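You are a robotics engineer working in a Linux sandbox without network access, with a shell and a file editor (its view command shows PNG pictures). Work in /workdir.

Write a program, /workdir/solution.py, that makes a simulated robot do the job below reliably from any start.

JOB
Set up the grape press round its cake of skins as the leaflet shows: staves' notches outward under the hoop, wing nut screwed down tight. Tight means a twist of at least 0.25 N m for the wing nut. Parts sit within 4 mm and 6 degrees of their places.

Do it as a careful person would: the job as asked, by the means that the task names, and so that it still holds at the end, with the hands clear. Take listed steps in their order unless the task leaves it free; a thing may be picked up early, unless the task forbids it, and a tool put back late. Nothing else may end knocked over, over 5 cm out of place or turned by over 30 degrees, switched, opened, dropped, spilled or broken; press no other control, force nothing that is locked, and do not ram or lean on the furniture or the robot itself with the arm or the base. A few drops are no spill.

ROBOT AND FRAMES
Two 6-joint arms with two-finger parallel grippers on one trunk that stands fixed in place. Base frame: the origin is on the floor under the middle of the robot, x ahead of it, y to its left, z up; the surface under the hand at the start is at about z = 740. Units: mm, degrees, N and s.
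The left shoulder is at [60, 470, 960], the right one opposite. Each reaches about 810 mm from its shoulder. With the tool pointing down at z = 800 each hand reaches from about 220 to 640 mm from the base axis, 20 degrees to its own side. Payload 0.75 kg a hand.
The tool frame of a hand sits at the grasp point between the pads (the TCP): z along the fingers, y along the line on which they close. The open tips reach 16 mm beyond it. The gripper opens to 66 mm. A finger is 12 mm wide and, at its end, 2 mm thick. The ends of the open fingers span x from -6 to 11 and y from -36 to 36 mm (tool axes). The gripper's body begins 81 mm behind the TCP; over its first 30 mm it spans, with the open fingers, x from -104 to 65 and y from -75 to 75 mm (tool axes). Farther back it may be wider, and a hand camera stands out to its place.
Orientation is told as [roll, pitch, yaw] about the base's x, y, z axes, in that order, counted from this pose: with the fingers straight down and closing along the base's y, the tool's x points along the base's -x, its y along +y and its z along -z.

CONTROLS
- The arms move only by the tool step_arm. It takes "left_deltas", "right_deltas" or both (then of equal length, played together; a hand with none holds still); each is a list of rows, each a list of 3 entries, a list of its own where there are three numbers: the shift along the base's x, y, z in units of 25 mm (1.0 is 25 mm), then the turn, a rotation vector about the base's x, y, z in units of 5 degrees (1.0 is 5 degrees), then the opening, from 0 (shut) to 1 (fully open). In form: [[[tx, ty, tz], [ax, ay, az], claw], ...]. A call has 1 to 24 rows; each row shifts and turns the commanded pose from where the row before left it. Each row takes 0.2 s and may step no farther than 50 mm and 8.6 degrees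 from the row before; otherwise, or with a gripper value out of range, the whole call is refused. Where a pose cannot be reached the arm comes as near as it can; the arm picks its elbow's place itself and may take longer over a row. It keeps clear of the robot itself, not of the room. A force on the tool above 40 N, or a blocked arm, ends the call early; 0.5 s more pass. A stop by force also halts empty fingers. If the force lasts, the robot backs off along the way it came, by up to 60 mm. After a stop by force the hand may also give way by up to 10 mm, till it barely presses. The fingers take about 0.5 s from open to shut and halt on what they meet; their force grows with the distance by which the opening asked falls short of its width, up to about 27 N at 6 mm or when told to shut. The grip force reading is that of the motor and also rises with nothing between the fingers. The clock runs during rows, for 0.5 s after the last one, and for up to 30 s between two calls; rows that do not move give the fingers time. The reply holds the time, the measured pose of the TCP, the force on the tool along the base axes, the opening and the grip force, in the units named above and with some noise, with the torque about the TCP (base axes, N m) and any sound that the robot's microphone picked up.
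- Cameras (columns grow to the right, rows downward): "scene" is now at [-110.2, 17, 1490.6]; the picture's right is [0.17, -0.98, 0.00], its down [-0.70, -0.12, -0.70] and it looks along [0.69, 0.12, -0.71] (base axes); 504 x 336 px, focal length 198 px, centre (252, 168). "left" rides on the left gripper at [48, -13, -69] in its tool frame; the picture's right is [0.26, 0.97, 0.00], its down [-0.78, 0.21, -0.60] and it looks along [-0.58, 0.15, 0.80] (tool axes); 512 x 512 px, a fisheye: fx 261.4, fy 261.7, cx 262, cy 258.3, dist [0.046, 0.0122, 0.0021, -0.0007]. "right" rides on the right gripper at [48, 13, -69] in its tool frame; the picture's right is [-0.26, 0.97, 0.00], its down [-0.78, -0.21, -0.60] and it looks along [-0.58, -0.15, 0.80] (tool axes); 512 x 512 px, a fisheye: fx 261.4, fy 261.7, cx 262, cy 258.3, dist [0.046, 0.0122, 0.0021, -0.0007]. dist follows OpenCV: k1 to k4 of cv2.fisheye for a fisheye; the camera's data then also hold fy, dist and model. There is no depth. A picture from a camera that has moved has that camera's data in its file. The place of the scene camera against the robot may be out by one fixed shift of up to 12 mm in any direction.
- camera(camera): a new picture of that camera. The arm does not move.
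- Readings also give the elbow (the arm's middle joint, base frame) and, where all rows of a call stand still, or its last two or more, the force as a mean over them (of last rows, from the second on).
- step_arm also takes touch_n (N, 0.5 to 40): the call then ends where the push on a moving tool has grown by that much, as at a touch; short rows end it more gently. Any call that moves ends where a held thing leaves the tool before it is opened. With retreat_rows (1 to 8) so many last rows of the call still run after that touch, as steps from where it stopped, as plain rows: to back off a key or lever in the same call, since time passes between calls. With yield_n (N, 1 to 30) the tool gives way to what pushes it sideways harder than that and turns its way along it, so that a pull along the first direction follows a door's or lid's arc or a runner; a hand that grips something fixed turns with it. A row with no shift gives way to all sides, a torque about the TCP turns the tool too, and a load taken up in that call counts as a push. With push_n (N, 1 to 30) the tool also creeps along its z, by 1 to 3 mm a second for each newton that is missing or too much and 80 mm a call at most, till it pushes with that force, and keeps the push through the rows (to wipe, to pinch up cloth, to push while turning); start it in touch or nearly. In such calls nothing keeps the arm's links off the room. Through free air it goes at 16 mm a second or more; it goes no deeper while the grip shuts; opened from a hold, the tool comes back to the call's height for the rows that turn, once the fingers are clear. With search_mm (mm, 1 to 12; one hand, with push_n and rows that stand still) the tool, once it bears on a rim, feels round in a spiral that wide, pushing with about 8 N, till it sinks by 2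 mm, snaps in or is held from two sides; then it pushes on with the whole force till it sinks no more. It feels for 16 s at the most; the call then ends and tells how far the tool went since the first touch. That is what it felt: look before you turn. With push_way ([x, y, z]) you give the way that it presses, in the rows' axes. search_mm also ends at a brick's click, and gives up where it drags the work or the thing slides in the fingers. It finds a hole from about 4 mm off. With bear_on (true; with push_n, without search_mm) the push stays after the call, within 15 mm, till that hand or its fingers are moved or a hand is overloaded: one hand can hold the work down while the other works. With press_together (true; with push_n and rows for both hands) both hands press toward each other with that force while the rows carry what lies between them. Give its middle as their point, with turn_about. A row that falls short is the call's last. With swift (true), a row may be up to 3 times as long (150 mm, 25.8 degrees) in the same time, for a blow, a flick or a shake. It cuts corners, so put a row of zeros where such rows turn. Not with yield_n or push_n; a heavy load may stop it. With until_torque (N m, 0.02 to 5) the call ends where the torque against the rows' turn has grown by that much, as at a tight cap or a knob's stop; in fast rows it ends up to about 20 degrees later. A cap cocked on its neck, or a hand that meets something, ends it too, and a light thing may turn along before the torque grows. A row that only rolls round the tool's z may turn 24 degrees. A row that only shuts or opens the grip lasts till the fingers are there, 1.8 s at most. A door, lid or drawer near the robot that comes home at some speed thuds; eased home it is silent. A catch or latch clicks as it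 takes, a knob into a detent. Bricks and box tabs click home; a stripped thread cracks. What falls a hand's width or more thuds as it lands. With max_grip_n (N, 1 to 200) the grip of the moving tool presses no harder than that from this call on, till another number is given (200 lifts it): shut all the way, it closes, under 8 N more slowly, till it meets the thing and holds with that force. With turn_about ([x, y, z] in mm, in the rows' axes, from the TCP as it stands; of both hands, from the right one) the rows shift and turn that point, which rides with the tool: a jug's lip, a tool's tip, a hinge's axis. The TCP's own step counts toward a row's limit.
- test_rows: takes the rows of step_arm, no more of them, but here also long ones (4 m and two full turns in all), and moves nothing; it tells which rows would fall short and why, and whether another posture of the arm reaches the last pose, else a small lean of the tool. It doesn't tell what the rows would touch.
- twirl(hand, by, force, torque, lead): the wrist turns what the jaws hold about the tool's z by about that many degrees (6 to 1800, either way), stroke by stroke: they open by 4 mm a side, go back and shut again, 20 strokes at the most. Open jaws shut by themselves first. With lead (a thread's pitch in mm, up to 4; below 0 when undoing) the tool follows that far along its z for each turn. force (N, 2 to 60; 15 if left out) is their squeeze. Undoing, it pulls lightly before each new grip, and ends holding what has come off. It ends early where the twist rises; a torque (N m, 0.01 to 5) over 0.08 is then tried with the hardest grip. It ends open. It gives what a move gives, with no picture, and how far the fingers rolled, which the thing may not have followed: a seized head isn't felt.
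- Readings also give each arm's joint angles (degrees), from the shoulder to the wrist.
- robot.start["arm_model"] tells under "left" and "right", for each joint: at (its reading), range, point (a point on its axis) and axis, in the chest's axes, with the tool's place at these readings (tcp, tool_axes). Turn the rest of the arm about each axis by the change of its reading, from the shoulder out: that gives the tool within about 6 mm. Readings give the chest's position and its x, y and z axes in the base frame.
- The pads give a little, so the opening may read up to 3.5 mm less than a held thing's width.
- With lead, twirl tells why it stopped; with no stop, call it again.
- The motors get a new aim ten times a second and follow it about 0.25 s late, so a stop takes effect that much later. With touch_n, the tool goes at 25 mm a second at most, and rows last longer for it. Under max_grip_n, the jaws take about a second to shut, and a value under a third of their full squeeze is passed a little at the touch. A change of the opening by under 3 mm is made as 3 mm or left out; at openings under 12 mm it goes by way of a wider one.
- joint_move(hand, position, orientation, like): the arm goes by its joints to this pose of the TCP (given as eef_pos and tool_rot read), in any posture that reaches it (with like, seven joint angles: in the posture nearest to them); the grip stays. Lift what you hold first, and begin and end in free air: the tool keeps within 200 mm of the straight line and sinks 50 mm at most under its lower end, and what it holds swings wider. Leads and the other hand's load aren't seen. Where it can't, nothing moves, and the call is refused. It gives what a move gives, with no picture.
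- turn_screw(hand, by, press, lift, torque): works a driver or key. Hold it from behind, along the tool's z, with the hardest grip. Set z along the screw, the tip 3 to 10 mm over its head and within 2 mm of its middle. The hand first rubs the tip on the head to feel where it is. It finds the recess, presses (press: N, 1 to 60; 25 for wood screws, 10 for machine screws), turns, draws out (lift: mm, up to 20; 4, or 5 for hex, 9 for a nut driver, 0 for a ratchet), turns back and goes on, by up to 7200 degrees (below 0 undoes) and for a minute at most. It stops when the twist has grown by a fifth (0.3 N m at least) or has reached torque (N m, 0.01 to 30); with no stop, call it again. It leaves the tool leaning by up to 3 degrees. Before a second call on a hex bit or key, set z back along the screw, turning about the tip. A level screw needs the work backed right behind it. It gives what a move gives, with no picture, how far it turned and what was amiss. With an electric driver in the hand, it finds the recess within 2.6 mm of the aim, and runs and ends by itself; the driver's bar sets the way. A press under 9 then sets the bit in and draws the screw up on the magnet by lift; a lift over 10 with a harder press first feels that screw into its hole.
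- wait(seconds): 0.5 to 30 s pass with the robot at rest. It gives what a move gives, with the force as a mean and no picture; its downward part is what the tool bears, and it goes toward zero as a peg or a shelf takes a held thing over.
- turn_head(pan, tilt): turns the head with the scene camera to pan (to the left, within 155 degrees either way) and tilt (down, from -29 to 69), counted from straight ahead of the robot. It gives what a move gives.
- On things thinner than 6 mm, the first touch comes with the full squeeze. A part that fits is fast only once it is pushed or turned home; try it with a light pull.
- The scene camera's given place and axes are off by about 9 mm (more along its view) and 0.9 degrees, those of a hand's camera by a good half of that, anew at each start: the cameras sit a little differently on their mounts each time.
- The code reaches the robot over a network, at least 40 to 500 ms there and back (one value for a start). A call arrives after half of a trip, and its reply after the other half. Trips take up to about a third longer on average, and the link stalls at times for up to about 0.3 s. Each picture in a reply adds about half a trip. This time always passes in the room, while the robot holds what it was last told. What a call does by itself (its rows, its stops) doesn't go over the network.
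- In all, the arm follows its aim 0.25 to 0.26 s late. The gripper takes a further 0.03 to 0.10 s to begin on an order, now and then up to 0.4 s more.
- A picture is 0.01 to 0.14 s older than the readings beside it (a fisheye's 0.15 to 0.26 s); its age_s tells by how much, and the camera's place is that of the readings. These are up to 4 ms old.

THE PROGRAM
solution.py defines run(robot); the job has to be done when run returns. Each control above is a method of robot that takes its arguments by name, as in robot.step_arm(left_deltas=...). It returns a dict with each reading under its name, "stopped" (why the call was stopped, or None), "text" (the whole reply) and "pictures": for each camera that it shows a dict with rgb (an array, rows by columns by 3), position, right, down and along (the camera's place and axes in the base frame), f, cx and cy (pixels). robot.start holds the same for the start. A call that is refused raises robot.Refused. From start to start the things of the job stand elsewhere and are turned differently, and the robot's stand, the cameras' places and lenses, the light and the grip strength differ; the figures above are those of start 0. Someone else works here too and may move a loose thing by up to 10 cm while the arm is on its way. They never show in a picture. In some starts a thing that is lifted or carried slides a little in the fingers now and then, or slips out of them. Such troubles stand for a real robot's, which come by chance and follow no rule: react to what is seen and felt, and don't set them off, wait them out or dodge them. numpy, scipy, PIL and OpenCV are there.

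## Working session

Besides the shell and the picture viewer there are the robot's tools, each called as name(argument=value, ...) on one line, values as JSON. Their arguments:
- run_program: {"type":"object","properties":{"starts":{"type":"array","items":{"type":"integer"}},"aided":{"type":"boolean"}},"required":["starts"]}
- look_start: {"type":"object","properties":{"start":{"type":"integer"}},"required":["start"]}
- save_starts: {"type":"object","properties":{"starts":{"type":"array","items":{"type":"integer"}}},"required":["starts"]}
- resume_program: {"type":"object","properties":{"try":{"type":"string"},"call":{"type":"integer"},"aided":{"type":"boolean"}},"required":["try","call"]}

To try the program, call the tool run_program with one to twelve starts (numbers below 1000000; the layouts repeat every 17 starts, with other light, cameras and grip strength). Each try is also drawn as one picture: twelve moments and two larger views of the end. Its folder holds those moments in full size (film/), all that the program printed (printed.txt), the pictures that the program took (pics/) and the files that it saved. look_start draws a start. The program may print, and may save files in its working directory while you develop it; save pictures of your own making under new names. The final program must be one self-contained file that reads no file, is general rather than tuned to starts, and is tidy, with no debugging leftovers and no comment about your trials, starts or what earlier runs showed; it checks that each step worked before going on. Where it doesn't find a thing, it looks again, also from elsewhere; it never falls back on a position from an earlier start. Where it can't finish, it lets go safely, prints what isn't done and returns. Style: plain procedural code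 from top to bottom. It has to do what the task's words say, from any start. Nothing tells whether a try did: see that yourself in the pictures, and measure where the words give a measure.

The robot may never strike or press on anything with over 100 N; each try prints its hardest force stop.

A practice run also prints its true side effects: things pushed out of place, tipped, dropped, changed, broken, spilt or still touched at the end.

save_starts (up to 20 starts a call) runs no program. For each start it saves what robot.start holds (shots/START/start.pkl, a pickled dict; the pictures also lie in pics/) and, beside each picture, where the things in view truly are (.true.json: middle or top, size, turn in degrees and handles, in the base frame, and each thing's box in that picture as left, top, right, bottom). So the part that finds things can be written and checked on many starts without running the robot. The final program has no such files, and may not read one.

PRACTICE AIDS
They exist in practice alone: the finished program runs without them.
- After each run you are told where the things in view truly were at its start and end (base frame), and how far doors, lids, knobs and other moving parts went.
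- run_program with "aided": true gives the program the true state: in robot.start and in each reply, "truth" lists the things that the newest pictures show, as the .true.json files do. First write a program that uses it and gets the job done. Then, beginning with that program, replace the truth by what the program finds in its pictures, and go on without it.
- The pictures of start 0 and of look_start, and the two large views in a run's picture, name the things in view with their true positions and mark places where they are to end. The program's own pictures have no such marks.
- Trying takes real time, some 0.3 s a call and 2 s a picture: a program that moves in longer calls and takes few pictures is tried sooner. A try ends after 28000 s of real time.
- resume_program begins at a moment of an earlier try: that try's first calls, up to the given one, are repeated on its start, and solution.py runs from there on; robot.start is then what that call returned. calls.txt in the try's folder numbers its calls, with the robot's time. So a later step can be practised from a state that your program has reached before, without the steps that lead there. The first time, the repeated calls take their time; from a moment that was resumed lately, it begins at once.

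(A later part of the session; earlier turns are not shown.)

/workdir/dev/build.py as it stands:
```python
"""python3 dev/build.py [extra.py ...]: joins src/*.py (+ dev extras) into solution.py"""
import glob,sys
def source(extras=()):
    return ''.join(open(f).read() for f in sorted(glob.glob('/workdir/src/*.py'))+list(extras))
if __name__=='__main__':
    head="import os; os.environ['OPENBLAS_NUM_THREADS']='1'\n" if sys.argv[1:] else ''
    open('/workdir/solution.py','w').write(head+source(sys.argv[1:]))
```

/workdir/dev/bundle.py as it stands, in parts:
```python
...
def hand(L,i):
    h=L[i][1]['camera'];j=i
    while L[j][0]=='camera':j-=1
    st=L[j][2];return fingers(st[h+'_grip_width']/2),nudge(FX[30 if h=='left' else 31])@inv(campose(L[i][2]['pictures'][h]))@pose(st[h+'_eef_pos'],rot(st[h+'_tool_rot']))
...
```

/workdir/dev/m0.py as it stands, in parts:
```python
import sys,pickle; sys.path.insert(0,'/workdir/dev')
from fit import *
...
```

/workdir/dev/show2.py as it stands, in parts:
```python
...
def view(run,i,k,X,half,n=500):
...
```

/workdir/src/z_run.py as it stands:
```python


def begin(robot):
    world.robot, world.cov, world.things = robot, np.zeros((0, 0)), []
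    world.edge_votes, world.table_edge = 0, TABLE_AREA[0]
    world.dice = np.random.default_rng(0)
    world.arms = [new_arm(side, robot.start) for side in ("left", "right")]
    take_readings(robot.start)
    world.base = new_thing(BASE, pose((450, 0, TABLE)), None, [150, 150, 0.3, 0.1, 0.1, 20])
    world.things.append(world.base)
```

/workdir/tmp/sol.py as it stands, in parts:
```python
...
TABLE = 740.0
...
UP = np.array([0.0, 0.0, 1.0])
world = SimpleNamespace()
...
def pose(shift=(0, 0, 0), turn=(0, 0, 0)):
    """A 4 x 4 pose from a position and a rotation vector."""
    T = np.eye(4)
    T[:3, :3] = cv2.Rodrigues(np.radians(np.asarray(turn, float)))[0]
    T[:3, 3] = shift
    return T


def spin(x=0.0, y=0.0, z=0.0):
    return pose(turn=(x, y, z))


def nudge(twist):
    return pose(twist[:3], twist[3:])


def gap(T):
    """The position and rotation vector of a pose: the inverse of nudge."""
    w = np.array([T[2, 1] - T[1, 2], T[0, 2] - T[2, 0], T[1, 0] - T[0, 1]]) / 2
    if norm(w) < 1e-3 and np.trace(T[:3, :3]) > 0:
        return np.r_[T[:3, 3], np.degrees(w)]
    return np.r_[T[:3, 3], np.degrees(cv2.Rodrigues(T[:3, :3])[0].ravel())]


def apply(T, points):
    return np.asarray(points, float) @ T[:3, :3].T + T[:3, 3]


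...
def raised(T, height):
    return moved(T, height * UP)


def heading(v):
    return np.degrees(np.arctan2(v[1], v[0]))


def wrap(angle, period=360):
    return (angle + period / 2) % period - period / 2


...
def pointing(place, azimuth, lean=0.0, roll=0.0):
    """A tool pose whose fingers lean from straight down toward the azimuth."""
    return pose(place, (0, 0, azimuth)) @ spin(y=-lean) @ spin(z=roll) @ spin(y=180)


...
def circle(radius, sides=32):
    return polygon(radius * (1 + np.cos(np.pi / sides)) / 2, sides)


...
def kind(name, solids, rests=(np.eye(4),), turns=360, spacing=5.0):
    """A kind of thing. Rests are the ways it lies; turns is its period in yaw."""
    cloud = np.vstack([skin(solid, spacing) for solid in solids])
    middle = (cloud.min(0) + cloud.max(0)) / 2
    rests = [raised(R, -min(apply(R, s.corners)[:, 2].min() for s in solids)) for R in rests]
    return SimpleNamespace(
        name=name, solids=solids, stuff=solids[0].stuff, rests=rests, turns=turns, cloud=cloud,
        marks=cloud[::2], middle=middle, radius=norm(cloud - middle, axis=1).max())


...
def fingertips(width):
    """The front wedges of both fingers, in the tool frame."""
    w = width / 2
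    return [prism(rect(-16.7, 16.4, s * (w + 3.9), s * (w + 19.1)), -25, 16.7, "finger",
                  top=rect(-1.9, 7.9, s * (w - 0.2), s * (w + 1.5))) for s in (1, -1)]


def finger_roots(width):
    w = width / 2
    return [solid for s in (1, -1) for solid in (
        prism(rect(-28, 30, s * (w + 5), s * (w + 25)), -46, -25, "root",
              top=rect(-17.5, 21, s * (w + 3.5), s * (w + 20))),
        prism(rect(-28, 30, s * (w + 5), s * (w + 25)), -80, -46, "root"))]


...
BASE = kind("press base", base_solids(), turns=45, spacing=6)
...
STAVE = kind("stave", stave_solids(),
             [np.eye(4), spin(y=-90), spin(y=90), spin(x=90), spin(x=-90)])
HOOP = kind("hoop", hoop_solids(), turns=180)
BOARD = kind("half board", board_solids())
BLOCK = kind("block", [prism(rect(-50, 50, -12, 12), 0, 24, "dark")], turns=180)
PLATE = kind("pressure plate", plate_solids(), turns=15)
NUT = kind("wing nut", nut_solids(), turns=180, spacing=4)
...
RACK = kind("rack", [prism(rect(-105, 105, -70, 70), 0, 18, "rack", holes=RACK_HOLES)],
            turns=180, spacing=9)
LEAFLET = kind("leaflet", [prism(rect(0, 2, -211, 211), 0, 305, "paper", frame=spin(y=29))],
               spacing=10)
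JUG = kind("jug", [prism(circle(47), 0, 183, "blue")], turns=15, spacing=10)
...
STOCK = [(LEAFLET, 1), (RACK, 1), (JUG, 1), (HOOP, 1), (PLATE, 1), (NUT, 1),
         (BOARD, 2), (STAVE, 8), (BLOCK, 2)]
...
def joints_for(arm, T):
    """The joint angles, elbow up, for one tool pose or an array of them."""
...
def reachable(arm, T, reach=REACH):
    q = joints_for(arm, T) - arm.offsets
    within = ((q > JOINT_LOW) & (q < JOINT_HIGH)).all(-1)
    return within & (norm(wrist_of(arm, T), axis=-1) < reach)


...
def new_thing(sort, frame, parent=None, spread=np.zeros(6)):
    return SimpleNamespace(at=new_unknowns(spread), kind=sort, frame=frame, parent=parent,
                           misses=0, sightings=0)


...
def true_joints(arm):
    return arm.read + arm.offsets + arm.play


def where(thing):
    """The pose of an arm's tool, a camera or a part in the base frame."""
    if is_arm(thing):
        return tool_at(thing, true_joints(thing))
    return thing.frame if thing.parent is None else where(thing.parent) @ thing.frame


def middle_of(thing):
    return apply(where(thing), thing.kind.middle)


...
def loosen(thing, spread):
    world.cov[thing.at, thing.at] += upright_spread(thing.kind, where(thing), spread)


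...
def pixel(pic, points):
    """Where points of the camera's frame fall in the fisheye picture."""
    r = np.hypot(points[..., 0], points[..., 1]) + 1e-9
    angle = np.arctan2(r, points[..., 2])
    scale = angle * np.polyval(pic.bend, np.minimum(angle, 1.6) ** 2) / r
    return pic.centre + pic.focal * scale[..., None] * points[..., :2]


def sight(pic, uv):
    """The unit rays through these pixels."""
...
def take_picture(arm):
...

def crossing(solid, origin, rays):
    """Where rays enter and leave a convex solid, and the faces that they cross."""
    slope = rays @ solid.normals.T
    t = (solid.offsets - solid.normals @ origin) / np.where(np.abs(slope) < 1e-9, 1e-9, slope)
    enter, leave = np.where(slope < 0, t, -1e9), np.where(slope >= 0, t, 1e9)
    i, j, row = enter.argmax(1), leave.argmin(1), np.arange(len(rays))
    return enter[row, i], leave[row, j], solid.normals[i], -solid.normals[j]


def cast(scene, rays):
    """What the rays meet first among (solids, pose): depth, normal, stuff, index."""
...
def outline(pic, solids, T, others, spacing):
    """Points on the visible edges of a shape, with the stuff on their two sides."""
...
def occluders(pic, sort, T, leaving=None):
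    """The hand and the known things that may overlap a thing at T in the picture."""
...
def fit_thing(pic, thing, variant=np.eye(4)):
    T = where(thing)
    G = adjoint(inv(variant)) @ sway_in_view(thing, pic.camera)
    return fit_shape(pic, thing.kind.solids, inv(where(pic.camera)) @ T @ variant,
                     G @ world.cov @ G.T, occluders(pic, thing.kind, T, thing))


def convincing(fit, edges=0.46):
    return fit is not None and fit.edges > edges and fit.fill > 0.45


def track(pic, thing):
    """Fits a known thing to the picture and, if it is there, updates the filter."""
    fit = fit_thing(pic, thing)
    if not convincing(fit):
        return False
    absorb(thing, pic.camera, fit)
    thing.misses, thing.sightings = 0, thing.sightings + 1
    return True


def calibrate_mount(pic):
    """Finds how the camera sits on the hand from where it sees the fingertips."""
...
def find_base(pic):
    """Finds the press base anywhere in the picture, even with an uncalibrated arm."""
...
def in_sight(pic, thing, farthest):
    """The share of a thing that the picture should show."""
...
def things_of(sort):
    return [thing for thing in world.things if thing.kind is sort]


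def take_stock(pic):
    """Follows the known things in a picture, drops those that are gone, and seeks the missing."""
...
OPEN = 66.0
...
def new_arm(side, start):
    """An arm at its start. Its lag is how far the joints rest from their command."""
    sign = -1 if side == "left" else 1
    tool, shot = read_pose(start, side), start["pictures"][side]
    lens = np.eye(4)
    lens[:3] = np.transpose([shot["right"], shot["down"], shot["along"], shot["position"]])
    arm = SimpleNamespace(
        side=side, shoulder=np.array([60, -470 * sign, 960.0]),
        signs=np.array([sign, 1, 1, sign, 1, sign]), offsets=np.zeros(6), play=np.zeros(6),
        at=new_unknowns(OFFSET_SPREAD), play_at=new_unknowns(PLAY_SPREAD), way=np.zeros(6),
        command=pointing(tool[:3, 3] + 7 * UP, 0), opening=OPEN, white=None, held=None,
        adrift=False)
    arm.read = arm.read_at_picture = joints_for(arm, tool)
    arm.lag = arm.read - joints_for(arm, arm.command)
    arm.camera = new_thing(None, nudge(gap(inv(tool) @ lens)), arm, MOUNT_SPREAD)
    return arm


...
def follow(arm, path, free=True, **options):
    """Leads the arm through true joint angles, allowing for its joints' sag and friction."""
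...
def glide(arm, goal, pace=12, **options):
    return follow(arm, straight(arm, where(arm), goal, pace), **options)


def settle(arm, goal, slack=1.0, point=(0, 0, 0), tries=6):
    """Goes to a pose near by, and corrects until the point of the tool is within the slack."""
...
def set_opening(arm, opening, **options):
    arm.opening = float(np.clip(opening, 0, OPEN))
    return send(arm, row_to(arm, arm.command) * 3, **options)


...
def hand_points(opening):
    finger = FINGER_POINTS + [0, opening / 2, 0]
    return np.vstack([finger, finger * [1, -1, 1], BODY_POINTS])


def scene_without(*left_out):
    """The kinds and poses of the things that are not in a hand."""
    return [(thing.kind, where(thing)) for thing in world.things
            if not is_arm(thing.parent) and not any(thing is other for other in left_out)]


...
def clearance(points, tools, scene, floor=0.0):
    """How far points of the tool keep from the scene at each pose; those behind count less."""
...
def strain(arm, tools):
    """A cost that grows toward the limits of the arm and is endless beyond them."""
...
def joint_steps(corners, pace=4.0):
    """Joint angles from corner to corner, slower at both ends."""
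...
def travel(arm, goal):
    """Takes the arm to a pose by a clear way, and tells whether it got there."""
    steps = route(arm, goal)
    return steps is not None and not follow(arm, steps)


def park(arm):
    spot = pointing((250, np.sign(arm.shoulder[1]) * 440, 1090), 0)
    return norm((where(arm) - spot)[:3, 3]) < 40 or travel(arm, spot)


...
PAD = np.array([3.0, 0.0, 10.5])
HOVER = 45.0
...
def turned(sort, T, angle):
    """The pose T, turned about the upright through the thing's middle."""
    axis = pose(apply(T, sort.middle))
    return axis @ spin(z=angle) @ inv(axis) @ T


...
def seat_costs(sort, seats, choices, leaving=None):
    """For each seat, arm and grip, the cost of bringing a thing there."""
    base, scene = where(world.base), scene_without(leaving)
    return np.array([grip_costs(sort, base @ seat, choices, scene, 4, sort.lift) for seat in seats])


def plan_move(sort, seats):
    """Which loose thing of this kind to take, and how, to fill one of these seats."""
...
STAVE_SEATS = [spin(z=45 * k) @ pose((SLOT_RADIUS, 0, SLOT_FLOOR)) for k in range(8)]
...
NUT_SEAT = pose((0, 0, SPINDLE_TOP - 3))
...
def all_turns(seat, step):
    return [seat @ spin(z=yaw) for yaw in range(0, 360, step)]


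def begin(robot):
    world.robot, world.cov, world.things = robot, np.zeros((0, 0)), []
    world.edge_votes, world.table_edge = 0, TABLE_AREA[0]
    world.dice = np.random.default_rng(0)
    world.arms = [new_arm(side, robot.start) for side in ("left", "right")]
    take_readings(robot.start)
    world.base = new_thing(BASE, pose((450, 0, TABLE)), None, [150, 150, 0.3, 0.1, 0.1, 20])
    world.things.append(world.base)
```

```bash
cd /workdir; cat > src/h_look.py <<'E'


# ------------------------------------------------------------------ looking about

# Hand poses for the first look round, high over the table: place, azimuth, lean.
FIRST_VIEWS = [((330, 250, 1060), -45, 10), ((250, 200, 1010), -80, 0), ((450, 280, 1030), -65, 20),
               ((330, 130, 1060), -10, 15), ((300, 380, 1040), 0, 15)]
CELLS = np.mgrid[200:780:35, -620:621:35, TABLE + 15:TABLE + 16].reshape(3, -1).T


def visible(arm, tool, points, farthest, leaving=None):
    """Which of the points the arm's camera would see well from this tool pose."""
    to_camera = inv(tool @ arm.camera.frame)
    local = apply(to_camera, points)
    distance = norm(local, axis=1)
    scene = [(fingertips(arm.width) + finger_roots(arm.width), inv(arm.camera.frame))]
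    scene += [(thing.kind.solids, to_camera @ where(thing))
              for thing in world.things if thing is not leaving]
    unhidden = cast(scene, local / distance[:, None])[0] > distance - 15
    return unhidden & (local[:, 2] > 0.65 * distance) & (distance < farthest)


def find_press(pic):
    """Follows the press base in the picture, and looks for it anew if it is not there."""
    base = world.base
    if base.sightings and (in_sight(pic, base, 600) < 0.2 or track(pic, base)):
        return True
    if pic.arm.knows_press:
        loosen(base, [4, 4, 0, 0, 0, 3])
        if track(pic, base) or in_sight(pic, base, 600) < 0.4:
            return True
        loosen(base, [50, 50, 0, 0, 0, 10])
    return find_base(pic)


def look_round(arm):
    """Takes a picture and brings everything that it shows up to date."""
    pic = take_picture(arm)
    if find_press(pic):
        take_stock(pic)
        world.unseen &= ~visible(arm, where(arm), CELLS, 380)
    return pic


def clear_the_way(arm):
    return all(park(other) for other in world.arms if other is not arm)


def look_at(points, thing=None, arms=None):
    """Takes a free hand's camera to where it sees most of the points, and looks."""
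    middle, scene, views = points.mean(0), scene_without(), []
    for arm in arms or [arm for arm in world.arms if arm.held is None]:
        azimuths = heading(middle - arm.shoulder) + world.dice.uniform(-70, 70, 120)
        tools = np.array([
            pointing(middle, azimuth, world.dice.uniform(0, 60), world.dice.normal(0, 15))
            @ pose((0, 0, -world.dice.uniform(90, 260))) @ pose(turn=world.dice.normal(0, 10, 3))
            for azimuth in azimuths])
        tools = tools[strain(arm, tools) < 1.5]
        if len(tools):
            for tool in tools[clearance(hand_points(OPEN), tools, scene) > 11.9][:25]:
                share = visible(arm, tool, points, 400, thing).mean()
                bother = norm(tool[:3, 3] - middle) + 0.15 * norm((tool - where(arm))[:3, 3])
                views.append((bother / 600 - share, arm, tool))
    for _, arm, tool in sorted(views, key=lambda view: view[0])[:3]:
        if clear_the_way(arm) and not set_opening(arm, OPEN) and travel(arm, tool):
            return look_round(arm)
    return None


def look_at_thing(thing):
    return look_at(apply(where(thing), thing.kind.cloud[::len(thing.kind.cloud) // 25]), thing)


def missing_kinds():
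    return [sort for sort, count in STOCK if sort.grips and len(things_of(sort)) < count]


def doubtful_things():
    return [thing for thing in world.things if thing.kind.grips and thing.parent is None
            and (thing.sightings < 2 or (thing.kind is STAVE and thing.facing < SURE_OF_FACING))]


def complete_stock():
    """Looks closer at doubtful things and at unseen parts of the table, until all are found."""
    for _ in range(16):
        doubtful = [thing for thing in doubtful_things() if thing.visits < 2]
        if doubtful:
            doubtful[0].visits += 1
            look_at_thing(doubtful[0])
        elif missing_kinds():
            open_table = (CELLS[:, 0] > world.table_edge) & np.array(
                [min(norm(cell - arm.shoulder) for arm in world.arms) < 790 for cell in CELLS])
            for leaflet in things_of(LEAFLET):
                open_table &= apply(inv(where(leaflet)), CELLS)[:, 0] < 0
            if (world.unseen & open_table).sum() < 12:
                world.unseen[:] = True
            cells = CELLS[world.unseen & open_table]
            near = norm(cells[:, None] - cells, axis=2) < 110
            group = near[(near.sum(1) * world.dice.uniform(0.7, 1, len(cells))).argmax()]
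            look_at(cells[group])
        else:
            break
    return not missing_kinds()


def first_look():
    """Calibrates both hands against the press, and finds the parts."""
    for arm in world.arms:
        clear_the_way(arm)
        side, found = np.sign(arm.shoulder[1]), 0
        for place, azimuth, lean in FIRST_VIEWS:
            tool = pointing(np.array(place) * [1, side, 1], azimuth * side, lean)
            follow(arm, joint_steps([true_joints(arm), joints_for(arm, tool)]))
            if found >= 2:
                look_round(arm)
                continue
            pic = take_picture(arm)
            if not found:
                calibrate_mount(pic)
            found += (found and track(pic, world.base)) or find_base(pic)
        arm.knows_press = found > 0
    return all(arm.knows_press for arm in world.arms) and complete_stock()
E
cat > src/i_handle.py <<'E'


# ------------------------------------------------------------------ taking and setting down

def look_closely(arm, thing):
    """Measures a loose thing anew, and tells whether it is still about where it was."""
    before = where(thing)
    pic = take_picture(arm)
    find_press(pic)
    for spread in ([2, 2, 0.3, 0.2, 0.2, 2], [7, 7, 0.3, 0.2, 0.2, 8]):
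        loosen(thing, spread)
        if track(pic, thing):
            change = gap(inv(before) @ where(thing))
            return norm(change[:3]) < 12 and norm(change[3:]) < 15
    world.things.remove(thing)
    world.unseen[:] = True
    return False


def pick(plan):
    """Takes a thing as planned, and tells whether it is in the hand."""
    arm, thing, grip = plan.arm, plan.thing, plan.grip

    def goal(height):
        return raised(turned(thing.kind, where(thing), plan.turn) @ grip.tool, height)

    clear_the_way(arm)
    set_opening(arm, OPEN)
    if not travel(arm, goal(HOVER + 15)):
        return False
    if not look_closely(arm, thing):
        return False
    set_opening(arm, grip.width + 22 + abs(plan.turn) * (thing.kind not in (PLATE, HOOP)) / 2)
    settle(arm, goal(25), 2.5, PAD)
    if not look_closely(arm, thing):
        return False
    settle(arm, goal(4), 2, PAD)
    track(take_picture(arm), thing)
    settle(arm, goal(0), 1.2, PAD)
    miss = gap(inv(where(arm)) @ goal(0)) * [1, 0, 1, 0, 1, 0]
    set_opening(arm, 0)
    set_opening(arm, 0)
    put(thing, where(arm) @ nudge(miss) @ inv(grip.tool), arm, [1.5, 1.5, 1.5, 2.5, 2.5, 2.5])
    arm.held, arm.grip = thing, grip
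    glide(arm, raised(where(arm), HOVER), 8)
    return True


def see_held(arm, slip=1.0):
    """Measures the held thing and the press in one picture."""
    pic = take_picture(arm)
    loosen(world.base, [0.3, 0.3, 0, 0, 0, 0.2])
    loosen(arm.held, slip * np.array([0.3, 0.3, 0.3, 0.4, 0.4, 0.4]))
    return track(pic, arm.held) & find_press(pic)


def tool_for(arm, place):
    """The tool pose that puts the held thing at this place of the press."""
    return where(world.base) @ place @ inv(arm.held.frame)


def error_from(arm, place):
    return gap(inv(where(world.base) @ place) @ where(arm.held))


def align(arm, place, slack):
    """Brings the held thing to a place of the press, by sight."""
    for _ in range(5):
        settle(arm, tool_for(arm, place), slack, arm.held.frame[:3, 3], tries=4)
        if not see_held(arm):
            return False
        error = error_from(arm, place)
        if norm(error[:2]) < slack and abs(error[2]) < 2 * slack and norm(error[3:]) < 1 + slack / 2:
            break
    return True


def let_go(arm, parent, play=10):
    thing = arm.held
    put(thing, where(thing), parent, [2, 2, 2, 2, 2, 2])
    set_opening(arm, arm.grip.width + play)
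    arm.held = None
    return thing
E
python3 - <<'E'
p='/workdir/src/d_vision.py';s=open(p).read()
s=s.replace('''def track(pic, thing):
    """Fits a known thing to the picture and, if it is there, updates the filter."""
    fit = fit_thing(pic, thing)
    if not convincing(fit):
        return False
''','''def check_facing(pic, stave, fit):
    """Weighs the fit of a stave against its half turns, and turns it if one fits better."""
    axes = np.eye(3) if abs(where(stave)[2, 2]) < 0.5 else [UP]
    flips = [pose(STAVE.middle, 180 * axis) @ pose(-STAVE.middle) for axis in axes]
    rivals = [(fit_thing(pic, stave, flip), flip) for flip in flips]
    rival, flip = max(rivals, key=lambda entry: entry[0].merit if entry[0] else 0)
    stave.facing += fit.merit - (rival.merit if rival else 0)
    if stave.facing >= 0:
        return fit
    put(stave, where(stave) @ flip, stave.parent, [3, 3, 0.5, 0.5, 0.5, 3])
    stave.facing = -stave.facing
    return fit_thing(pic, stave)


def track(pic, thing):
    """Fits a known thing to the picture and, if it is there, updates the filter."""
    fit = fit_thing(pic, thing)
    if thing.kind is STAVE and convincing(fit) and thing.facing < 3 * SURE_OF_FACING:
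        fit = check_facing(pic, thing, fit)
    if not convincing(fit):
        return False
''')
s=s.replace("def crossing(","SURE_OF_FACING = 12\n\n\ndef crossing(")
open(p,'w').write(s)
p='/workdir/src/c_filter.py';s=open(p).read()
s=s.replace("misses=0, sightings=0)","misses=0, sightings=0, visits=0, facing=0)")
open(p,'w').write(s)
p='/workdir/src/b_shapes.py';s=open(p).read()
s=s.replace("radius=norm(cloud - middle, axis=1).max())","radius=norm(cloud - middle, axis=1).max(), grips=[])")
open(p,'w').write(s)
p='/workdir/src/e_motion.py';s=open(p).read()
s=s.replace("adrift=False)","adrift=False, knows_press=False)")
open(p,'w').write(s)
p='/workdir/src/z_run.py';s=open(p).read()
s=s.replace("    world.dice =","    world.unseen = np.ones(len(CELLS), bool)\n    world.dice =")
open(p,'w').write(s)
E
cat > dev/rec.py <<'E'


import pickle,time,io,sys
np.set_printoptions(precision=1,suppress=True,linewidth=170)
KINDS={k.name:k for k in (BASE,STAVE,HOOP,BOARD,BLOCK,PLATE,NUT,RACK,LEAFLET,JUG)}
NAMES={'press base':BASE,'oak stave':STAVE,'iron hoop':HOOP,'half board':BOARD,'dark block':BLOCK,'pressure plate':PLATE,'wing nut':NUT,'stave holder':RACK}
def dump_world():
    f=io.BytesIO();p=pickle.Pickler(f);ids={id(k):n for n,k in KINDS.items()};p.persistent_id=lambda o:ids.get(id(o))
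    p.dump({k:v for k,v in vars(world).items() if k not in('robot','reply')});return f.getvalue()
def load_world(b):
    u=pickle.Unpickler(io.BytesIO(b));u.persistent_load=KINDS.get;vars(world).update(u.load())
class Recorder:
    def __init__(s,robot): s.r=robot;s.start=s.last=robot.start;s.Refused=robot.Refused;s.f=open('log.pkl','wb');s.n=0;s.truth=robot.start.get('truth');s.put('start',{},robot.start)
    def put(s,*e): pickle.dump(e,s.f);s.f.flush()
    def __getattr__(s,name):
        def call(**k):
            if s.n and hasattr(world,'arms'): s.put('world',{'n':s.n},dump_world() if s.prev=='camera' or name=='camera' else None)
            r=getattr(s.r,name)(**k);s.n+=1;s.prev=name;s.last=r;s.truth=r.get('truth',s.truth)
            q=dict(r)
            if name!='camera': q['pictures']={}
            s.put(name,k,q);return r
        return call
def save(tag): open(f'ck_{tag}.pkl','wb').write(pickle.dumps((world.robot.n,dump_world())));say('checkpoint',tag)
def resume(robot,path):
    n,b=pickle.load(open('/workdir/runs/'+path,'rb'));load_world(b);world.robot=Recorder(robot);world.robot.n=n;world.robot.prev=None
def say(*a): print(f"[{world.robot.n} {world.robot.last['time']:.0f}s]",*a,flush=True)
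def force(arm): return np.array(world.robot.last[arm.side+'_contact_force'])
def truth_of(thing):
    c=[t for t in world.robot.truth or [] if NAMES.get(t['name']) is thing.kind];b=[t for t in world.robot.truth or [] if t['name']=='press base']
    if not c or not b: return None
    t=min(c,key=lambda t:norm(middle_of(thing)-t['centre']));return 'true-base',np.array(t['centre'])-b[0]['centre'][:2]-0 if 0 else np.array(t['centre'])-[*b[0]['centre'][:2],TABLE],t['yaw'],t['tilt'],'est',middle_of(thing)-where(world.base)[:3,3]
def compare(truth,things=None):
    out=[];free=list(things or world.things)
    for t in truth:
        k=NAMES.get(t['name']);c=[a for a in free if a.kind is k]
        a=min(c,key=lambda a:norm(middle_of(a)-t['centre']),default=None)
        if a is None or norm(middle_of(a)-t['centre'])>40: out.append(f"MISS {t['name']} {t['centre']}");continue
        free.remove(a);d=middle_of(a)-t['centre'];y=wrap(heading(where(a)[:3,0])-t['yaw'],k.turns) if k is not PLATE else 0
        out.append(f"{k.name[:2]}({d[0]:.0f},{d[1]:.0f},{y:.0f})"+("L" if where(a)[2,2]<.9 else "")+("?" if a.sightings<2 else "")+(f"f{a.facing:.0f}" if k is STAVE else ''))
    return ' '.join(out+[f"{'EXTRA ' if a.kind in NAMES.values() and a.kind is not RACK else ''}{a.kind.name[:4]}{where(a)[:2,3].round()}#{a.sightings}" for a in free])
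E
cat > dev/h.py <<'E'
"""offline harness: from h import *; sol = the solution's namespace"""
import os; os.environ['OPENBLAS_NUM_THREADS']='1'
import sys,pickle,time,glob; sys.path.insert(0,'/workdir/dev')
import build
open(f'/workdir/tmp/sol{os.getpid()}','w').write(build.source(['/workdir/dev/rec.py']));os.replace(f'/workdir/tmp/sol{os.getpid()}','/workdir/tmp/sol.py');sys.path.insert(0,'/workdir/tmp')
from sol import *
import sol
cv2.setNumThreads(1)
def load(run):
    out=[]
    with open(sorted(glob.glob(f'/workdir/runs/{run}*/log.pkl'))[0],'rb') as f:
        while 1:
            try: out.append(pickle.load(f))
            except EOFError: return out
def drawn(pic,things=None,size=512,box=None):
    im=(255*(pic.smooth[:,:,::-1]/255.)**0.65).astype('u1')
    c,h=(np.array([256,256.]),256) if box is None else box
    s=size/(2*h);M=np.array([[s,0,size/2-s*c[0]],[0,s,size/2-s*c[1]]]);im=cv2.warpAffine(im,M,(size,size),flags=cv2.INTER_CUBIC if s>1 else cv2.INTER_AREA)
    for t in world.things if things is None else things:
        T=where(t);r=outline(pic,t.kind.solids,inv(where(pic.camera))@T,occluders(pic,t.kind,T,t),4 if s<2 else 2.5)
        for u in r.uv@M[:,:2].T+M[:,2]: cv2.circle(im,(int(round(u[0])),int(round(u[1]))),0 if s<3 else 1,(0,255,0),-1)
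    return im[::-1,::-1].copy()
def sheet(ims,c,name='/workdir/tmp/a.png'):
    ims=list(ims)
    while len(ims)%c: ims.append(ims[0]*0)
    cv2.imwrite(name,np.vstack([np.hstack(ims[i:i+c]) for i in range(0,len(ims),c)]))
def pictures(run,after=True):
    """yields (call number, pic) with the world as it was just after (or before) that picture was used"""
    L=load(run)
    for i,(name,k,r) in enumerate(L):
        if name=='camera' and L[i-1][0]=='world':
            n=L[i-1][1]['n']+1;b=L[i+1][2] if after and i+1<len(L) and L[i+1][2] else L[i-1][2]
            def get(b=b,r=r,k=k,pre=L[i-1][2]):
                load_world(pre);reads=[(a.read,a.width) for a in world.arms];load_world(b)
                for a,(rd,w) in zip(world.arms,reads): a.read,a.width=rd,w
                arm=world.arms[k['camera']=='right'];world.robot=SimpleNamespace(camera=lambda camera:r,truth=r.get('truth'),n=n,last=r)
                keep=sol.fade_play
                if b is not pre: sol.fade_play=lambda arm:None
                pic=take_picture(arm);sol.fade_play=keep;return pic
            yield n,get
E
cat > dev/pv.py <<'E'
"""pv.py run first last [zoom half-size] [cols] [size]: pictures of these calls with the estimates"""
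from h import *
a=sys.argv;lo,hi=int(a[2]),int(a[3]);z=int(a[4]) if len(a)>4 else 256;c=int(a[5]) if len(a)>5 else 4;size=int(a[6]) if len(a)>6 else 1400//c;ims=[]
for n,get in pictures(a[1]):
    if lo<=n<=hi:
        pic=get();h=pic.arm.held
        im=drawn(pic,[] if 'raw' in a else None,size,None if z==256 else (pixel(pic,apply(inv(where(pic.camera)),middle_of(h) if h else apply(where(pic.arm),PAD))),z));cv2.putText(im,str(n),(3,14),0,.5,(255,255,0));ims.append(im)
sheet(ims,min(c,len(ims)))
E
cat > dev/t1.py <<'E'
def run(robot):
    begin(Recorder(robot));tr=robot.start['truth']
    say(first_look(),compare(tr));save('a')
    p=plan_move(NUT,all_turns(NUT_SEAT,20));say(p.arm.side,p.turn,p.spot,p.cost)
    say(pick(p),p.arm.width);arm=p.arm;say(see_held(arm),truth_of(arm.held))
    seats=all_turns(NUT_SEAT,20);g=SimpleNamespace(tool=inv(arm.held.frame),width=32.2,cost=0)
    seat=seats[seat_costs(NUT,seats,[g])[:,p.side,0].argmin()];world.seat=seat
    say(travel(arm,tool_for(arm,raised(seat,25))),see_held(arm),error_from(arm,seat))
    say(align(arm,raised(seat,7),0.8),error_from(arm,seat),truth_of(arm.held));save('b')
E
python3 dev/build.py dev/rec.py dev/t1.py
```

```text
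(no output)
```

run_program(starts=[19], aided=true)

```text
start 19: the program crashed; ended at 102 s after 33 calls; force stops 0; side effects: none; picture: runs/014_start19/film.png
truly, at the start (base frame, mm): press base middle [367.0, -8.0, 840.0], turned -94.0 degrees; oak stave middle [545.0, 164.0, 791.0], turned -133.0 degrees; oak stave middle [364.0, 379.0, 791.0], turned 102.0 degrees; oak stave middle [529.0, 265.0, 791.0], turned -96.0 degrees; oak stave middle [452.0, 421.0, 791.0], turned 55.0 degrees; oak stave middle [223.0, -50.0, 791.0], turned 30.0 degrees; oak stave middle [425.0, 127.0, 791.0], turned 91.0 degrees; oak stave middle [456.0, 266.0, 791.0], turned -121.0 degrees; oak stave middle [445.0, 198.0, 791.0], turned 122.0 degrees; iron hoop middle [272.0, -273.0, 749.0], turned -86.0 degrees; half board middle [431.0, -173.0, 760.0], turned -83.0 degrees; dark block middle [536.0, -280.0, 752.0], turned -68.0 degrees; half board middle [451.0, -391.0, 760.0], turned 1.0 degrees; dark block middle [305.0, -527.0, 752.0], turned -48.0 degrees; pressure plate middle [559.0, -530.0, 750.0], turned 104.0 degrees; wing nut middle [538.0, -134.0, 757.0], turned -96.0 degrees
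truly, at the end (base frame, mm): press base middle [367.0, -8.0, 840.0], turned -94.0 degrees; oak stave middle [545.0, 164.0, 791.0], turned -133.0 degrees; oak stave middle [364.0, 379.0, 791.0], turned 102.0 degrees; oak stave middle [529.0, 265.0, 791.0], turned -96.0 degrees; oak stave middle [452.0, 421.0, 791.0], turned 55.0 degrees; oak stave middle [223.0, -50.0, 791.0], turned 30.0 degrees; oak stave middle [425.0, 127.0, 791.0], turned 91.0 degrees; oak stave middle [456.0, 266.0, 791.0], turned -121.0 degrees; oak stave middle [445.0, 198.0, 791.0], turned 122.0 degrees; iron hoop middle [272.0, -273.0, 749.0], turned -86.0 degrees; half board middle [431.0, -173.0, 760.0], turned -83.0 degrees; dark block middle [536.0, -280.0, 752.0], turned -68.0 degrees; half board middle [451.0, -391.0, 760.0], turned 1.0 degrees; dark block middle [305.0, -527.0, 752.0], turned -48.0 degrees; pressure plate middle [559.0, -530.0, 750.0], turned 104.0 degrees; wing nut middle [538.0, -134.0, 757.0], turned -96.0 degrees
Traceback (most recent call last):
  File "solution.py", line 1507, in run
    say(first_look(),compare(tr));save('a')
    ~~~^^^^^^^^^^^^^^^^^^^^^^^^^^
  File "solution.py", line 1490, in say
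    def say(*a): print(f"[{world.robot.n} {world.robot.last['time']:.0f}s]",*a,flush=True)
                                           ~~~~~~~~~~~~~~~~^^^^^^^^
KeyError: 'time'
```

```bash
cd /workdir; sed -i "s/world.robot.last\['time'\]:.0f/world.robot.t:.0f/; s/s.prev=name;s.last=r;/s.prev=name;s.last=r if 'time' in r else s.last;s.t=s.last.get('time',0);/; s/s.n=0;s.truth/s.n=s.t=0;s.truth/" dev/rec.py; python3 dev/build.py dev/rec.py dev/t1.py; wc -l src/*; head -5 runs/014_start19/calls.txt | cut -c1-150
```

```text
   73 src/a_poses.py
  154 src/b_shapes.py
  157 src/c_filter.py
  480 src/d_vision.py
  105 src/e_motion.py
  125 src/f_clear.py
  153 src/g_plan.py
  122 src/h_look.py
   83 src/i_handle.py
   11 src/z_run.py
 1463 total
1 3.6 s step_arm
2 7.2 s step_arm
3 7.2 s camera
4 9.9 s step_arm
5 10.0 s camera
```

run_program(starts=[19], aided=true)

```text
start 19: the program ran to its end; ended at 165 s after 73 calls; force stops 0; side effects: press nut is still touched; picture: runs/015_start19/film.png
truly, at the start (base frame, mm): press base middle [367.0, -8.0, 840.0], turned -94.0 degrees; oak stave middle [545.0, 164.0, 791.0], turned -133.0 degrees; oak stave middle [364.0, 379.0, 791.0], turned 102.0 degrees; oak stave middle [529.0, 265.0, 791.0], turned -96.0 degrees; oak stave middle [452.0, 421.0, 791.0], turned 55.0 degrees; oak stave middle [223.0, -50.0, 791.0], turned 30.0 degrees; oak stave middle [425.0, 127.0, 791.0], turned 91.0 degrees; oak stave middle [456.0, 266.0, 791.0], turned -121.0 degrees; oak stave middle [445.0, 198.0, 791.0], turned 122.0 degrees; iron hoop middle [272.0, -273.0, 749.0], turned -86.0 degrees; half board middle [431.0, -173.0, 760.0], turned -83.0 degrees; dark block middle [536.0, -280.0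, 752.0], turned -68.0 degrees; half board middle [451.0, -391.0, 760.0], turned 1.0 degrees; dark block middle [305.0, -527.0, 752.0], turned -48.0 degrees; pressure plate middle [559.0, -530.0, 750.0], turned 104.0 degrees; wing nut middle [538.0, -134.0, 757.0], turned -96.0 degrees
truly, at the end (base frame, mm): press base middle [367.0, -8.0, 840.0], turned -94.0 degrees; oak stave middle [545.0, 164.0, 791.0], turned -133.0 degrees; oak stave middle [364.0, 379.0, 791.0], turned 102.0 degrees; oak stave middle [529.0, 265.0, 791.0], turned -96.0 degrees; oak stave middle [452.0, 421.0, 791.0], turned 55.0 degrees; oak stave middle [223.0, -50.0, 791.0], turned 30.0 degrees; oak stave middle [425.0, 127.0, 791.0], turned 91.0 degrees; oak stave middle [456.0, 266.0, 791.0], turned -121.0 degrees; oak stave middle [445.0, 198.0, 791.0], turned 122.0 degrees; iron hoop middle [272.0, -273.0, 749.0], turned -86.0 degrees; half board middle [431.0, -173.0, 760.0], turned -83.0 degrees; dark block middle [536.0, -280.0, 752.0], turned -68.0 degrees; half board middle [451.0, -391.0, 760.0], turned 1.0 degrees; dark block middle [305.0, -527.0, 752.0], turned -48.0 degrees; pressure plate middle [559.0, -530.0, 750.0], turned 104.0 degrees; wing nut middle [368.0, -9.0, 961.0], turned -124.0 degrees
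[46 134s] True pr(-1,-0,-0) st(-0,2,1)f38 st(-3,2,-0)f28 st(-0,2,-0)f36 st(-2,2,-0)f33 st(-3,-0,1)f51 st(-2,1,0)f40 st(-2,2,0)f41 st(-1,2,0)f60 ho(-1,-1,-0) ha(-1,-0,0) bl(-1,-1,0) ha(-0,-2,-0) bl(-1,-2,0) pr(-1,-3,0) wi(-1,-0,1) leaf[590. -74.]#7 rack[302. 262.]#4
[46 134s] checkpoint a
[46 134s] right 0 None 2.5399541413178475
[60 152s] True 31.3
[61 152s] True ('true-base', array([ 170., -126.,   59.]), -96.0, 0, 'est', array([ 169.5, -126.9,   59.6]))
[63 156s] True True [ 1.2 -1.9 32.5 -0.4  0.8 -0.2]
[73 165s] True [ 0.6  0.3  7.4 -0.1 -0.  -0.1] ('true-base', array([  1.,  -1., 221.]), -124.0, 0, 'est', array([ -0. ,  -0.9, 222.4]))
[73 165s] checkpoint b
```

```bash
cd /workdir; cat > dev/t2.py <<'E'
def run(robot):
    resume(robot,'015_start19/ck_b.pkl');arm=world.arms[1];seat=world.seat
    def rep(tag):
        r=world.robot.last;f=force(arm);tq=np.array(r['right_ft_torque']);see_held(arm,2);t=truth_of(arm.held)
        say(tag,error_from(arm,seat),f,tq*100,t and t[1:4])
    for h in (4,2,0,-2,-4,-6):
        glide(arm,tool_for(arm,raised(seat,h)),free=False);rep(h)
    save('c')
    for a in (15,30,45,60):
        T=tool_for(arm,raised(seat,-6)@spin(z=-a))
        if not reachable(arm,T): break
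        glide(arm,T,free=False);rep(f'turn {a}')
    nut=let_go(arm,world.base,14);say(world.robot.last['text'][-200:])
    glide(arm,raised(where(arm),30));pic=take_picture(arm);say(track(pic,nut),gap(inv(seat)@nut.frame),truth_of(nut));save('d')
E
python3 dev/build.py dev/rec.py dev/t2.py
```

```text
(no output)
```

resume_program(try="015_start19", call=73, aided=true)

```text
start 19: the program ran to its end; ended at 182 s after 23 calls; force stops 0; side effects: none; picture: runs/016_start19/film.png
truly, at the start (base frame, mm): press base middle [367.0, -8.0, 840.0], turned -94.0 degrees; oak stave middle [545.0, 164.0, 791.0], turned -133.0 degrees; oak stave middle [364.0, 379.0, 791.0], turned 102.0 degrees; oak stave middle [529.0, 265.0, 791.0], turned -96.0 degrees; oak stave middle [452.0, 421.0, 791.0], turned 55.0 degrees; oak stave middle [223.0, -50.0, 791.0], turned 30.0 degrees; oak stave middle [425.0, 127.0, 791.0], turned 91.0 degrees; oak stave middle [456.0, 266.0, 791.0], turned -121.0 degrees; oak stave middle [445.0, 198.0, 791.0], turned 122.0 degrees; iron hoop middle [272.0, -273.0, 749.0], turned -86.0 degrees; half board middle [431.0, -173.0, 760.0], turned -83.0 degrees; dark block middle [536.0, -280.0, 752.0], turned -68.0 degrees; half board middle [451.0, -391.0, 760.0], turned 1.0 degrees; dark block middle [305.0, -527.0, 752.0], turned -48.0 degrees; pressure plate middle [559.0, -530.0, 750.0], turned 104.0 degrees; wing nut middle [538.0, -134.0, 757.0], turned -96.0 degrees
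truly, at the end (base frame, mm): press base middle [368.0, -8.0, 840.0], turned -94.0 degrees; oak stave middle [545.0, 164.0, 791.0], turned -133.0 degrees; oak stave middle [364.0, 379.0, 791.0], turned 102.0 degrees; oak stave middle [529.0, 265.0, 791.0], turned -96.0 degrees; oak stave middle [452.0, 421.0, 791.0], turned 55.0 degrees; oak stave middle [223.0, -50.0, 791.0], turned 30.0 degrees; oak stave middle [425.0, 127.0, 791.0], turned 91.0 degrees; oak stave middle [456.0, 266.0, 791.0], turned -121.0 degrees; oak stave middle [445.0, 198.0, 791.0], turned 122.0 degrees; iron hoop middle [272.0, -273.0, 749.0], turned -86.0 degrees; half board middle [431.0, -173.0, 760.0], turned -83.0 degrees; dark block middle [536.0, -280.0, 752.0], turned -68.0 degrees; half board middle [451.0, -391.0, 760.0], turned 1.0 degrees; dark block middle [305.0, -527.0, 752.0], turned -48.0 degrees; pressure plate middle [559.0, -530.0, 750.0], turned 104.0 degrees; wing nut middle [368.0, -8.0, 948.0], turned 177.0 degrees
[75 166s] 4 [-0.3  0.3  4.7 -0.1  0.1 -0.1] [-0.3 -0.4 -0.1] [-14.   4.   0.] (array([  1.,   0., 218.]), -124.0, 0)
[77 167s] 2 [-0.4  0.3  2.2 -0.1  0.  -0.1] [0.3 1.3 0.8] [-9.  7. -2.] (array([  1.,   0., 215.]), -124.0, 0)
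[79 168s] 0 [-0.2  0.2  1.  -0.1  0.  -0.1] [ 0.1 -0.3  0.5] [-12.   7.   2.] (array([  1.,   0., 214.]), -124.0, 0)
[81 169s] -2 [-0.9 -0.1  0.3 -0.1  0.1 -0. ] [ 0.4 -0.3  5.6] [-22.  12.  -1.] (array([  1.,   0., 214.]), -124.0, 0)
[83 170s] -4 [-0.4 -0.1 -2.6 -0.1 -1.5  0.1] [1.3 0.4 0.5] [-10.  12.  -4.] (array([  1.,   0., 211.]), -124.0, 2)
[85 172s] -6 [ 0.2 -0.1 -4.8  0.1  0.3 -0.1] [3.  4.8 2.2] [-18.  22.  -2.] (array([  0.,   0., 209.]), -124.0, 0)
[85 172s] checkpoint c
[87 173s] turn 15 [  0.1  -0.2  -4.8   0.    0.3 -14.3] [-3.6 -6.  -0.9] [ -2. -10.  10.] (array([  0.,   0., 209.]), -138.0, 0)
[89 175s] turn 30 [  0.1  -0.2  -4.9   0.2   0.2 -30. ] [-3.2 -5.6 -1.7] [19. -4.  9.] (array([  0.,   0., 209.]), -154.0, 0)
[91 177s] turn 45 [  0.2  -0.2  -5.2   0.2   0.3 -44.6] [-3.  -4.3 -0.6] [14. -4.  5.] (array([  0.,   0., 209.]), -169.0, 0)
[93 179s] turn 60 [  0.3  -0.5  -5.3   0.2   0.3 -59. ] [-2.3 -5.1 -2.5] [-13. -10.  14.] (array([  0.,   0., 208.]), 177.0, 0)
[94 180s] 167.2]
right joints allow a turn about the tool's z of: [100.0, -240.0]
chest position: [-0.1, -0.2, 960.2]
chest axes: [[1.0, 0.0, 0.0], [0.0, 1.0, 0.0], [0.0, 0.0, 1.0]]
head pan, tilt: [-3.1, 48.9]
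[96 182s] True [  0.4  -0.4  -5.5   0.2   0.3 -59.1] ('true-base', array([  0.,   0., 208.]), 177.0, 0, 'est', array([ -0.6,  -0.4, 209.5]))
[96 182s] checkpoint d
```

```bash
cd /workdir
cat > dev/t3.py <<'E'
def run(robot):
    resume(robot,'015_start19/ck_a.pkl')
    for k in (0,1,2):
        seat=STAVE_SEATS[k];p=plan_move(STAVE,[seat]);arm=p.arm;say(k,arm.side,p.turn,p.spot,p.cost,p.grip.width)
        if not pick(p): say('pick failed');continue
        say(arm.width,see_held(arm),gap(arm.held.frame@p.grip.tool))
        def rep(tag):
            f=force(arm);pre=error_from(arm,seat);ok=see_held(arm,2);say(tag,ok,pre[:3],error_from(arm,seat),f,gap(arm.held.frame@p.grip.tool)[[0,2,4]])
        travel(arm,tool_for(arm,seat@pose((20,0,40))));rep('out')
        align(arm,seat@pose((3,0,26)),1.5);rep('near')
        align(arm,raised(seat,19),0.5);rep('above');save(f's{k}')
        for h in (15,12,9,4,0):
            glide(arm,tool_for(arm,raised(seat,h)),free=False);rep(h)
        st=let_go(arm,world.base,10);glide(arm,raised(where(arm),40));pic=take_picture(arm);say(track(pic,st),gap(inv(seat)@st.frame),truth_of(st))
E
python3 dev/build.py dev/rec.py dev/t3.py
```

```text
(no output)
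```

resume_program(try="015_start19", call=46, aided=true)

```text
start 19: the program ran to its end; ended at 280 s after 138 calls; force stops 0; side effects: none; picture: runs/017_start19/film.png
truly, at the start (base frame, mm): press base middle [367.0, -8.0, 840.0], turned -94.0 degrees; oak stave middle [545.0, 164.0, 791.0], turned -133.0 degrees; oak stave middle [364.0, 379.0, 791.0], turned 102.0 degrees; oak stave middle [529.0, 265.0, 791.0], turned -96.0 degrees; oak stave middle [452.0, 421.0, 791.0], turned 55.0 degrees; oak stave middle [223.0, -50.0, 791.0], turned 30.0 degrees; oak stave middle [425.0, 127.0, 791.0], turned 91.0 degrees; oak stave middle [456.0, 266.0, 791.0], turned -121.0 degrees; oak stave middle [445.0, 198.0, 791.0], turned 122.0 degrees; iron hoop middle [272.0, -273.0, 749.0], turned -86.0 degrees; half board middle [431.0, -173.0, 760.0], turned -83.0 degrees; dark block middle [536.0, -280.0, 752.0], turned -68.0 degrees; half board middle [451.0, -391.0, 760.0], turned 1.0 degrees; dark block middle [305.0, -527.0, 752.0], turned -48.0 degrees; pressure plate middle [559.0, -530.0, 750.0], turned 104.0 degrees; wing nut middle [538.0, -134.0, 757.0], turned -96.0 degrees
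truly, at the end (base frame, mm): press base middle [367.0, -8.0, 840.0], turned -94.0 degrees; oak stave middle [545.0, 164.0, 791.0], turned -133.0 degrees; oak stave middle [364.0, 379.0, 791.0], turned 102.0 degrees; oak stave middle [529.0, 265.0, 791.0], turned -96.0 degrees; oak stave middle [452.0, 421.0, 791.0], turned 55.0 degrees; oak stave middle [429.0, -13.0, 817.0], turned -4.0 degrees; oak stave middle [414.0, 31.0, 817.0], turned 41.0 degrees; oak stave middle [456.0, 266.0, 791.0], turned -121.0 degrees; oak stave middle [372.0, 52.0, 817.0], turned 86.0 degrees; iron hoop middle [272.0, -273.0, 749.0], turned -86.0 degrees; half board middle [431.0, -173.0, 760.0], turned -83.0 degrees; dark block middle [536.0, -280.0, 752.0], turned -68.0 degrees; half board middle [451.0, -391.0, 760.0], turned 1.0 degrees; dark block middle [305.0, -527.0, 752.0], turned -48.0 degrees; pressure plate middle [559.0, -530.0, 750.0], turned 104.0 degrees; wing nut middle [538.0, -134.0, 757.0], turned -96.0 degrees
0.1  0.  -0.1] [-1.7 -2.   2.4] [ 0.5 -1.4 -0.1]
[81 175s] 4 True [0.8 1.4 9.2] [ 0.4  0.7 10.1 -0.5  0.4 -0. ] [ 0.  -0.9  0.9] [ 0.3 -1.3  0.6]
[83 176s] 0 True [0.7 2.2 5.9] [ 0.6  1.1  5.3 -0.4 -0.2 -0.2] [ 0.5 -0.9  2.2] [ 0.2 -1.6  1.2]
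[86 180s] True [ 1.2  1.5  2.8  0.6 -0.5  0. ] ('true-base', array([61., -5., 77.]), -4.0, 0, 'est', array([62.1, -3.5, 79.8]))
[86 180s] 1 left 0 None 2.645464999552712 7
[101 207s] 5.8 True [-1.1 -0.  -0.8  0.  -0.2 -0.1]
[103 210s] out True [21.3 -0.2 40.8] [21.7 -0.9 39.9 -0.3 -0.1  0.1] [ 0.1 -1.   1.5] [-1.1 -0.6 -0.1]
[108 213s] near True [ 3.8 -0.6 25.1] [ 3.8 -0.6 25.  -0.1 -0.2  0. ] [-0.8  0.2  1.2] [-1.3 -0.6  0. ]
[119 221s] above True [ 1.3  0.5 19.1] [ 1.2  0.5 19.1 -0.1 -0.1  0.2] [-2.7  2.2 -0.8] [-1.2 -0.7 -0. ]
[119 221s] checkpoint s1
[121 222s] 15 True [-0.7 -1.2 18. ] [-0.5 -1.1 18.  -0.2  0.1 -0.1] [-2.2  3.7  1. ] [-1.3 -0.7  0. ]
[123 223s] 12 True [-0.3 -1.9 16. ] [-0.6 -2.  16.2 -0.3  0.1 -0. ] [-0.7  0.4  2.7] [-1.3 -0.6  0.1]
[125 224s] 9 True [-0.9 -2.9 16.2] [-0.6 -2.1 16.1 -0.1  0.1 -0.1] [-1.9  2.7  6.8] [-1.4 -0.7  0.4]
[127 226s] 4 False [-0.6 -6.2 16.8] [-0.6 -6.1 16.7 -1.2 -0.   0.1] [-1.9  2.5 11.7] [-1.4 -0.6  0.4]
[129 227s] 0 True [-0.9 -9.5 16.6] [ 0.2 -3.9 16.6  1.1 -0.6 -0.4] [-1.2  2.1 12.3] [-1.5 -1.3  3.5]
[132 231s] True [-1.  -4.2 13.8 -4.1 -0.7 -3.9] ('true-base', array([47., 39., 77.]), 41.0, 0, 'est', array([46. , 38.5, 90.7]))
[132 231s] 2 left 0 None 2.3839677014780882 7
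[145 250s] 5.8 True [ 0.4 -0.2 -1.7 -0.3 -0.3  0. ]
[147 254s] out True [19.1 -0.6 42.6] [19.3 -1.6 41.4 -0.2  0.1  0.2] [-1.5  3.7 -0.1] [ 0.4 -1.5 -0.3]
[151 256s] near True [ 3.4  0.4 26.7] [ 3.3  0.5 26.8  0.4 -0.2  0. ] [-1.8  4.  -0.3] [ 0.2 -1.6 -0.1]
[171 271s] above True [-0.  -0.3 18.8] [-0.1 -0.2 18.8  0.1  0.  -0. ] [-1.3  2.2  0.3] [ 0.2 -1.5 -0.1]
[171 271s] checkpoint s2
[173 272s] 15 True [ 1.1 -0.6 13.6] [ 1.  -0.  13.7  0.4 -0.2  0.2] [-0.5 -0.4  2.7] [ 0.2 -1.5  0.3]
[175 274s] 12 True [ 0.3  0.3 11.2] [ 0.3  0.2 11.2  0.3 -0.1  0.3] [ 0.6 -0.7  1.5] [ 0.3 -1.5  0.2]
[177 275s] 9 True [0.3 0.1 8.5] [ 0.2  0.2  8.3  0.3 -0.   0.3] [-0.6 -1.   2.1] [ 0.2 -1.5  0.2]
[179 276s] 4 True [0.3 0.8 3.9] [0.3 0.6 4.3 0.4 0.  0.3] [ 0.3 -2.   2.4] [ 0.1 -1.4  0.3]
[181 277s] 0 True [ 0.3 -0.1  0.5] [ 0.3 -0.3 -0.2 -0.3 -0.2 -0. ] [-0.5 -0.9  2.9] [ 0.2 -1.3  0.2]
[184 280s] True [ 0.2 -0.6  0.  -0.5  0.2  0.2] ('true-base', array([ 5., 60., 77.]), 86.0, 1, 'est', array([ 5.2, 61.5, 77.1]))
```

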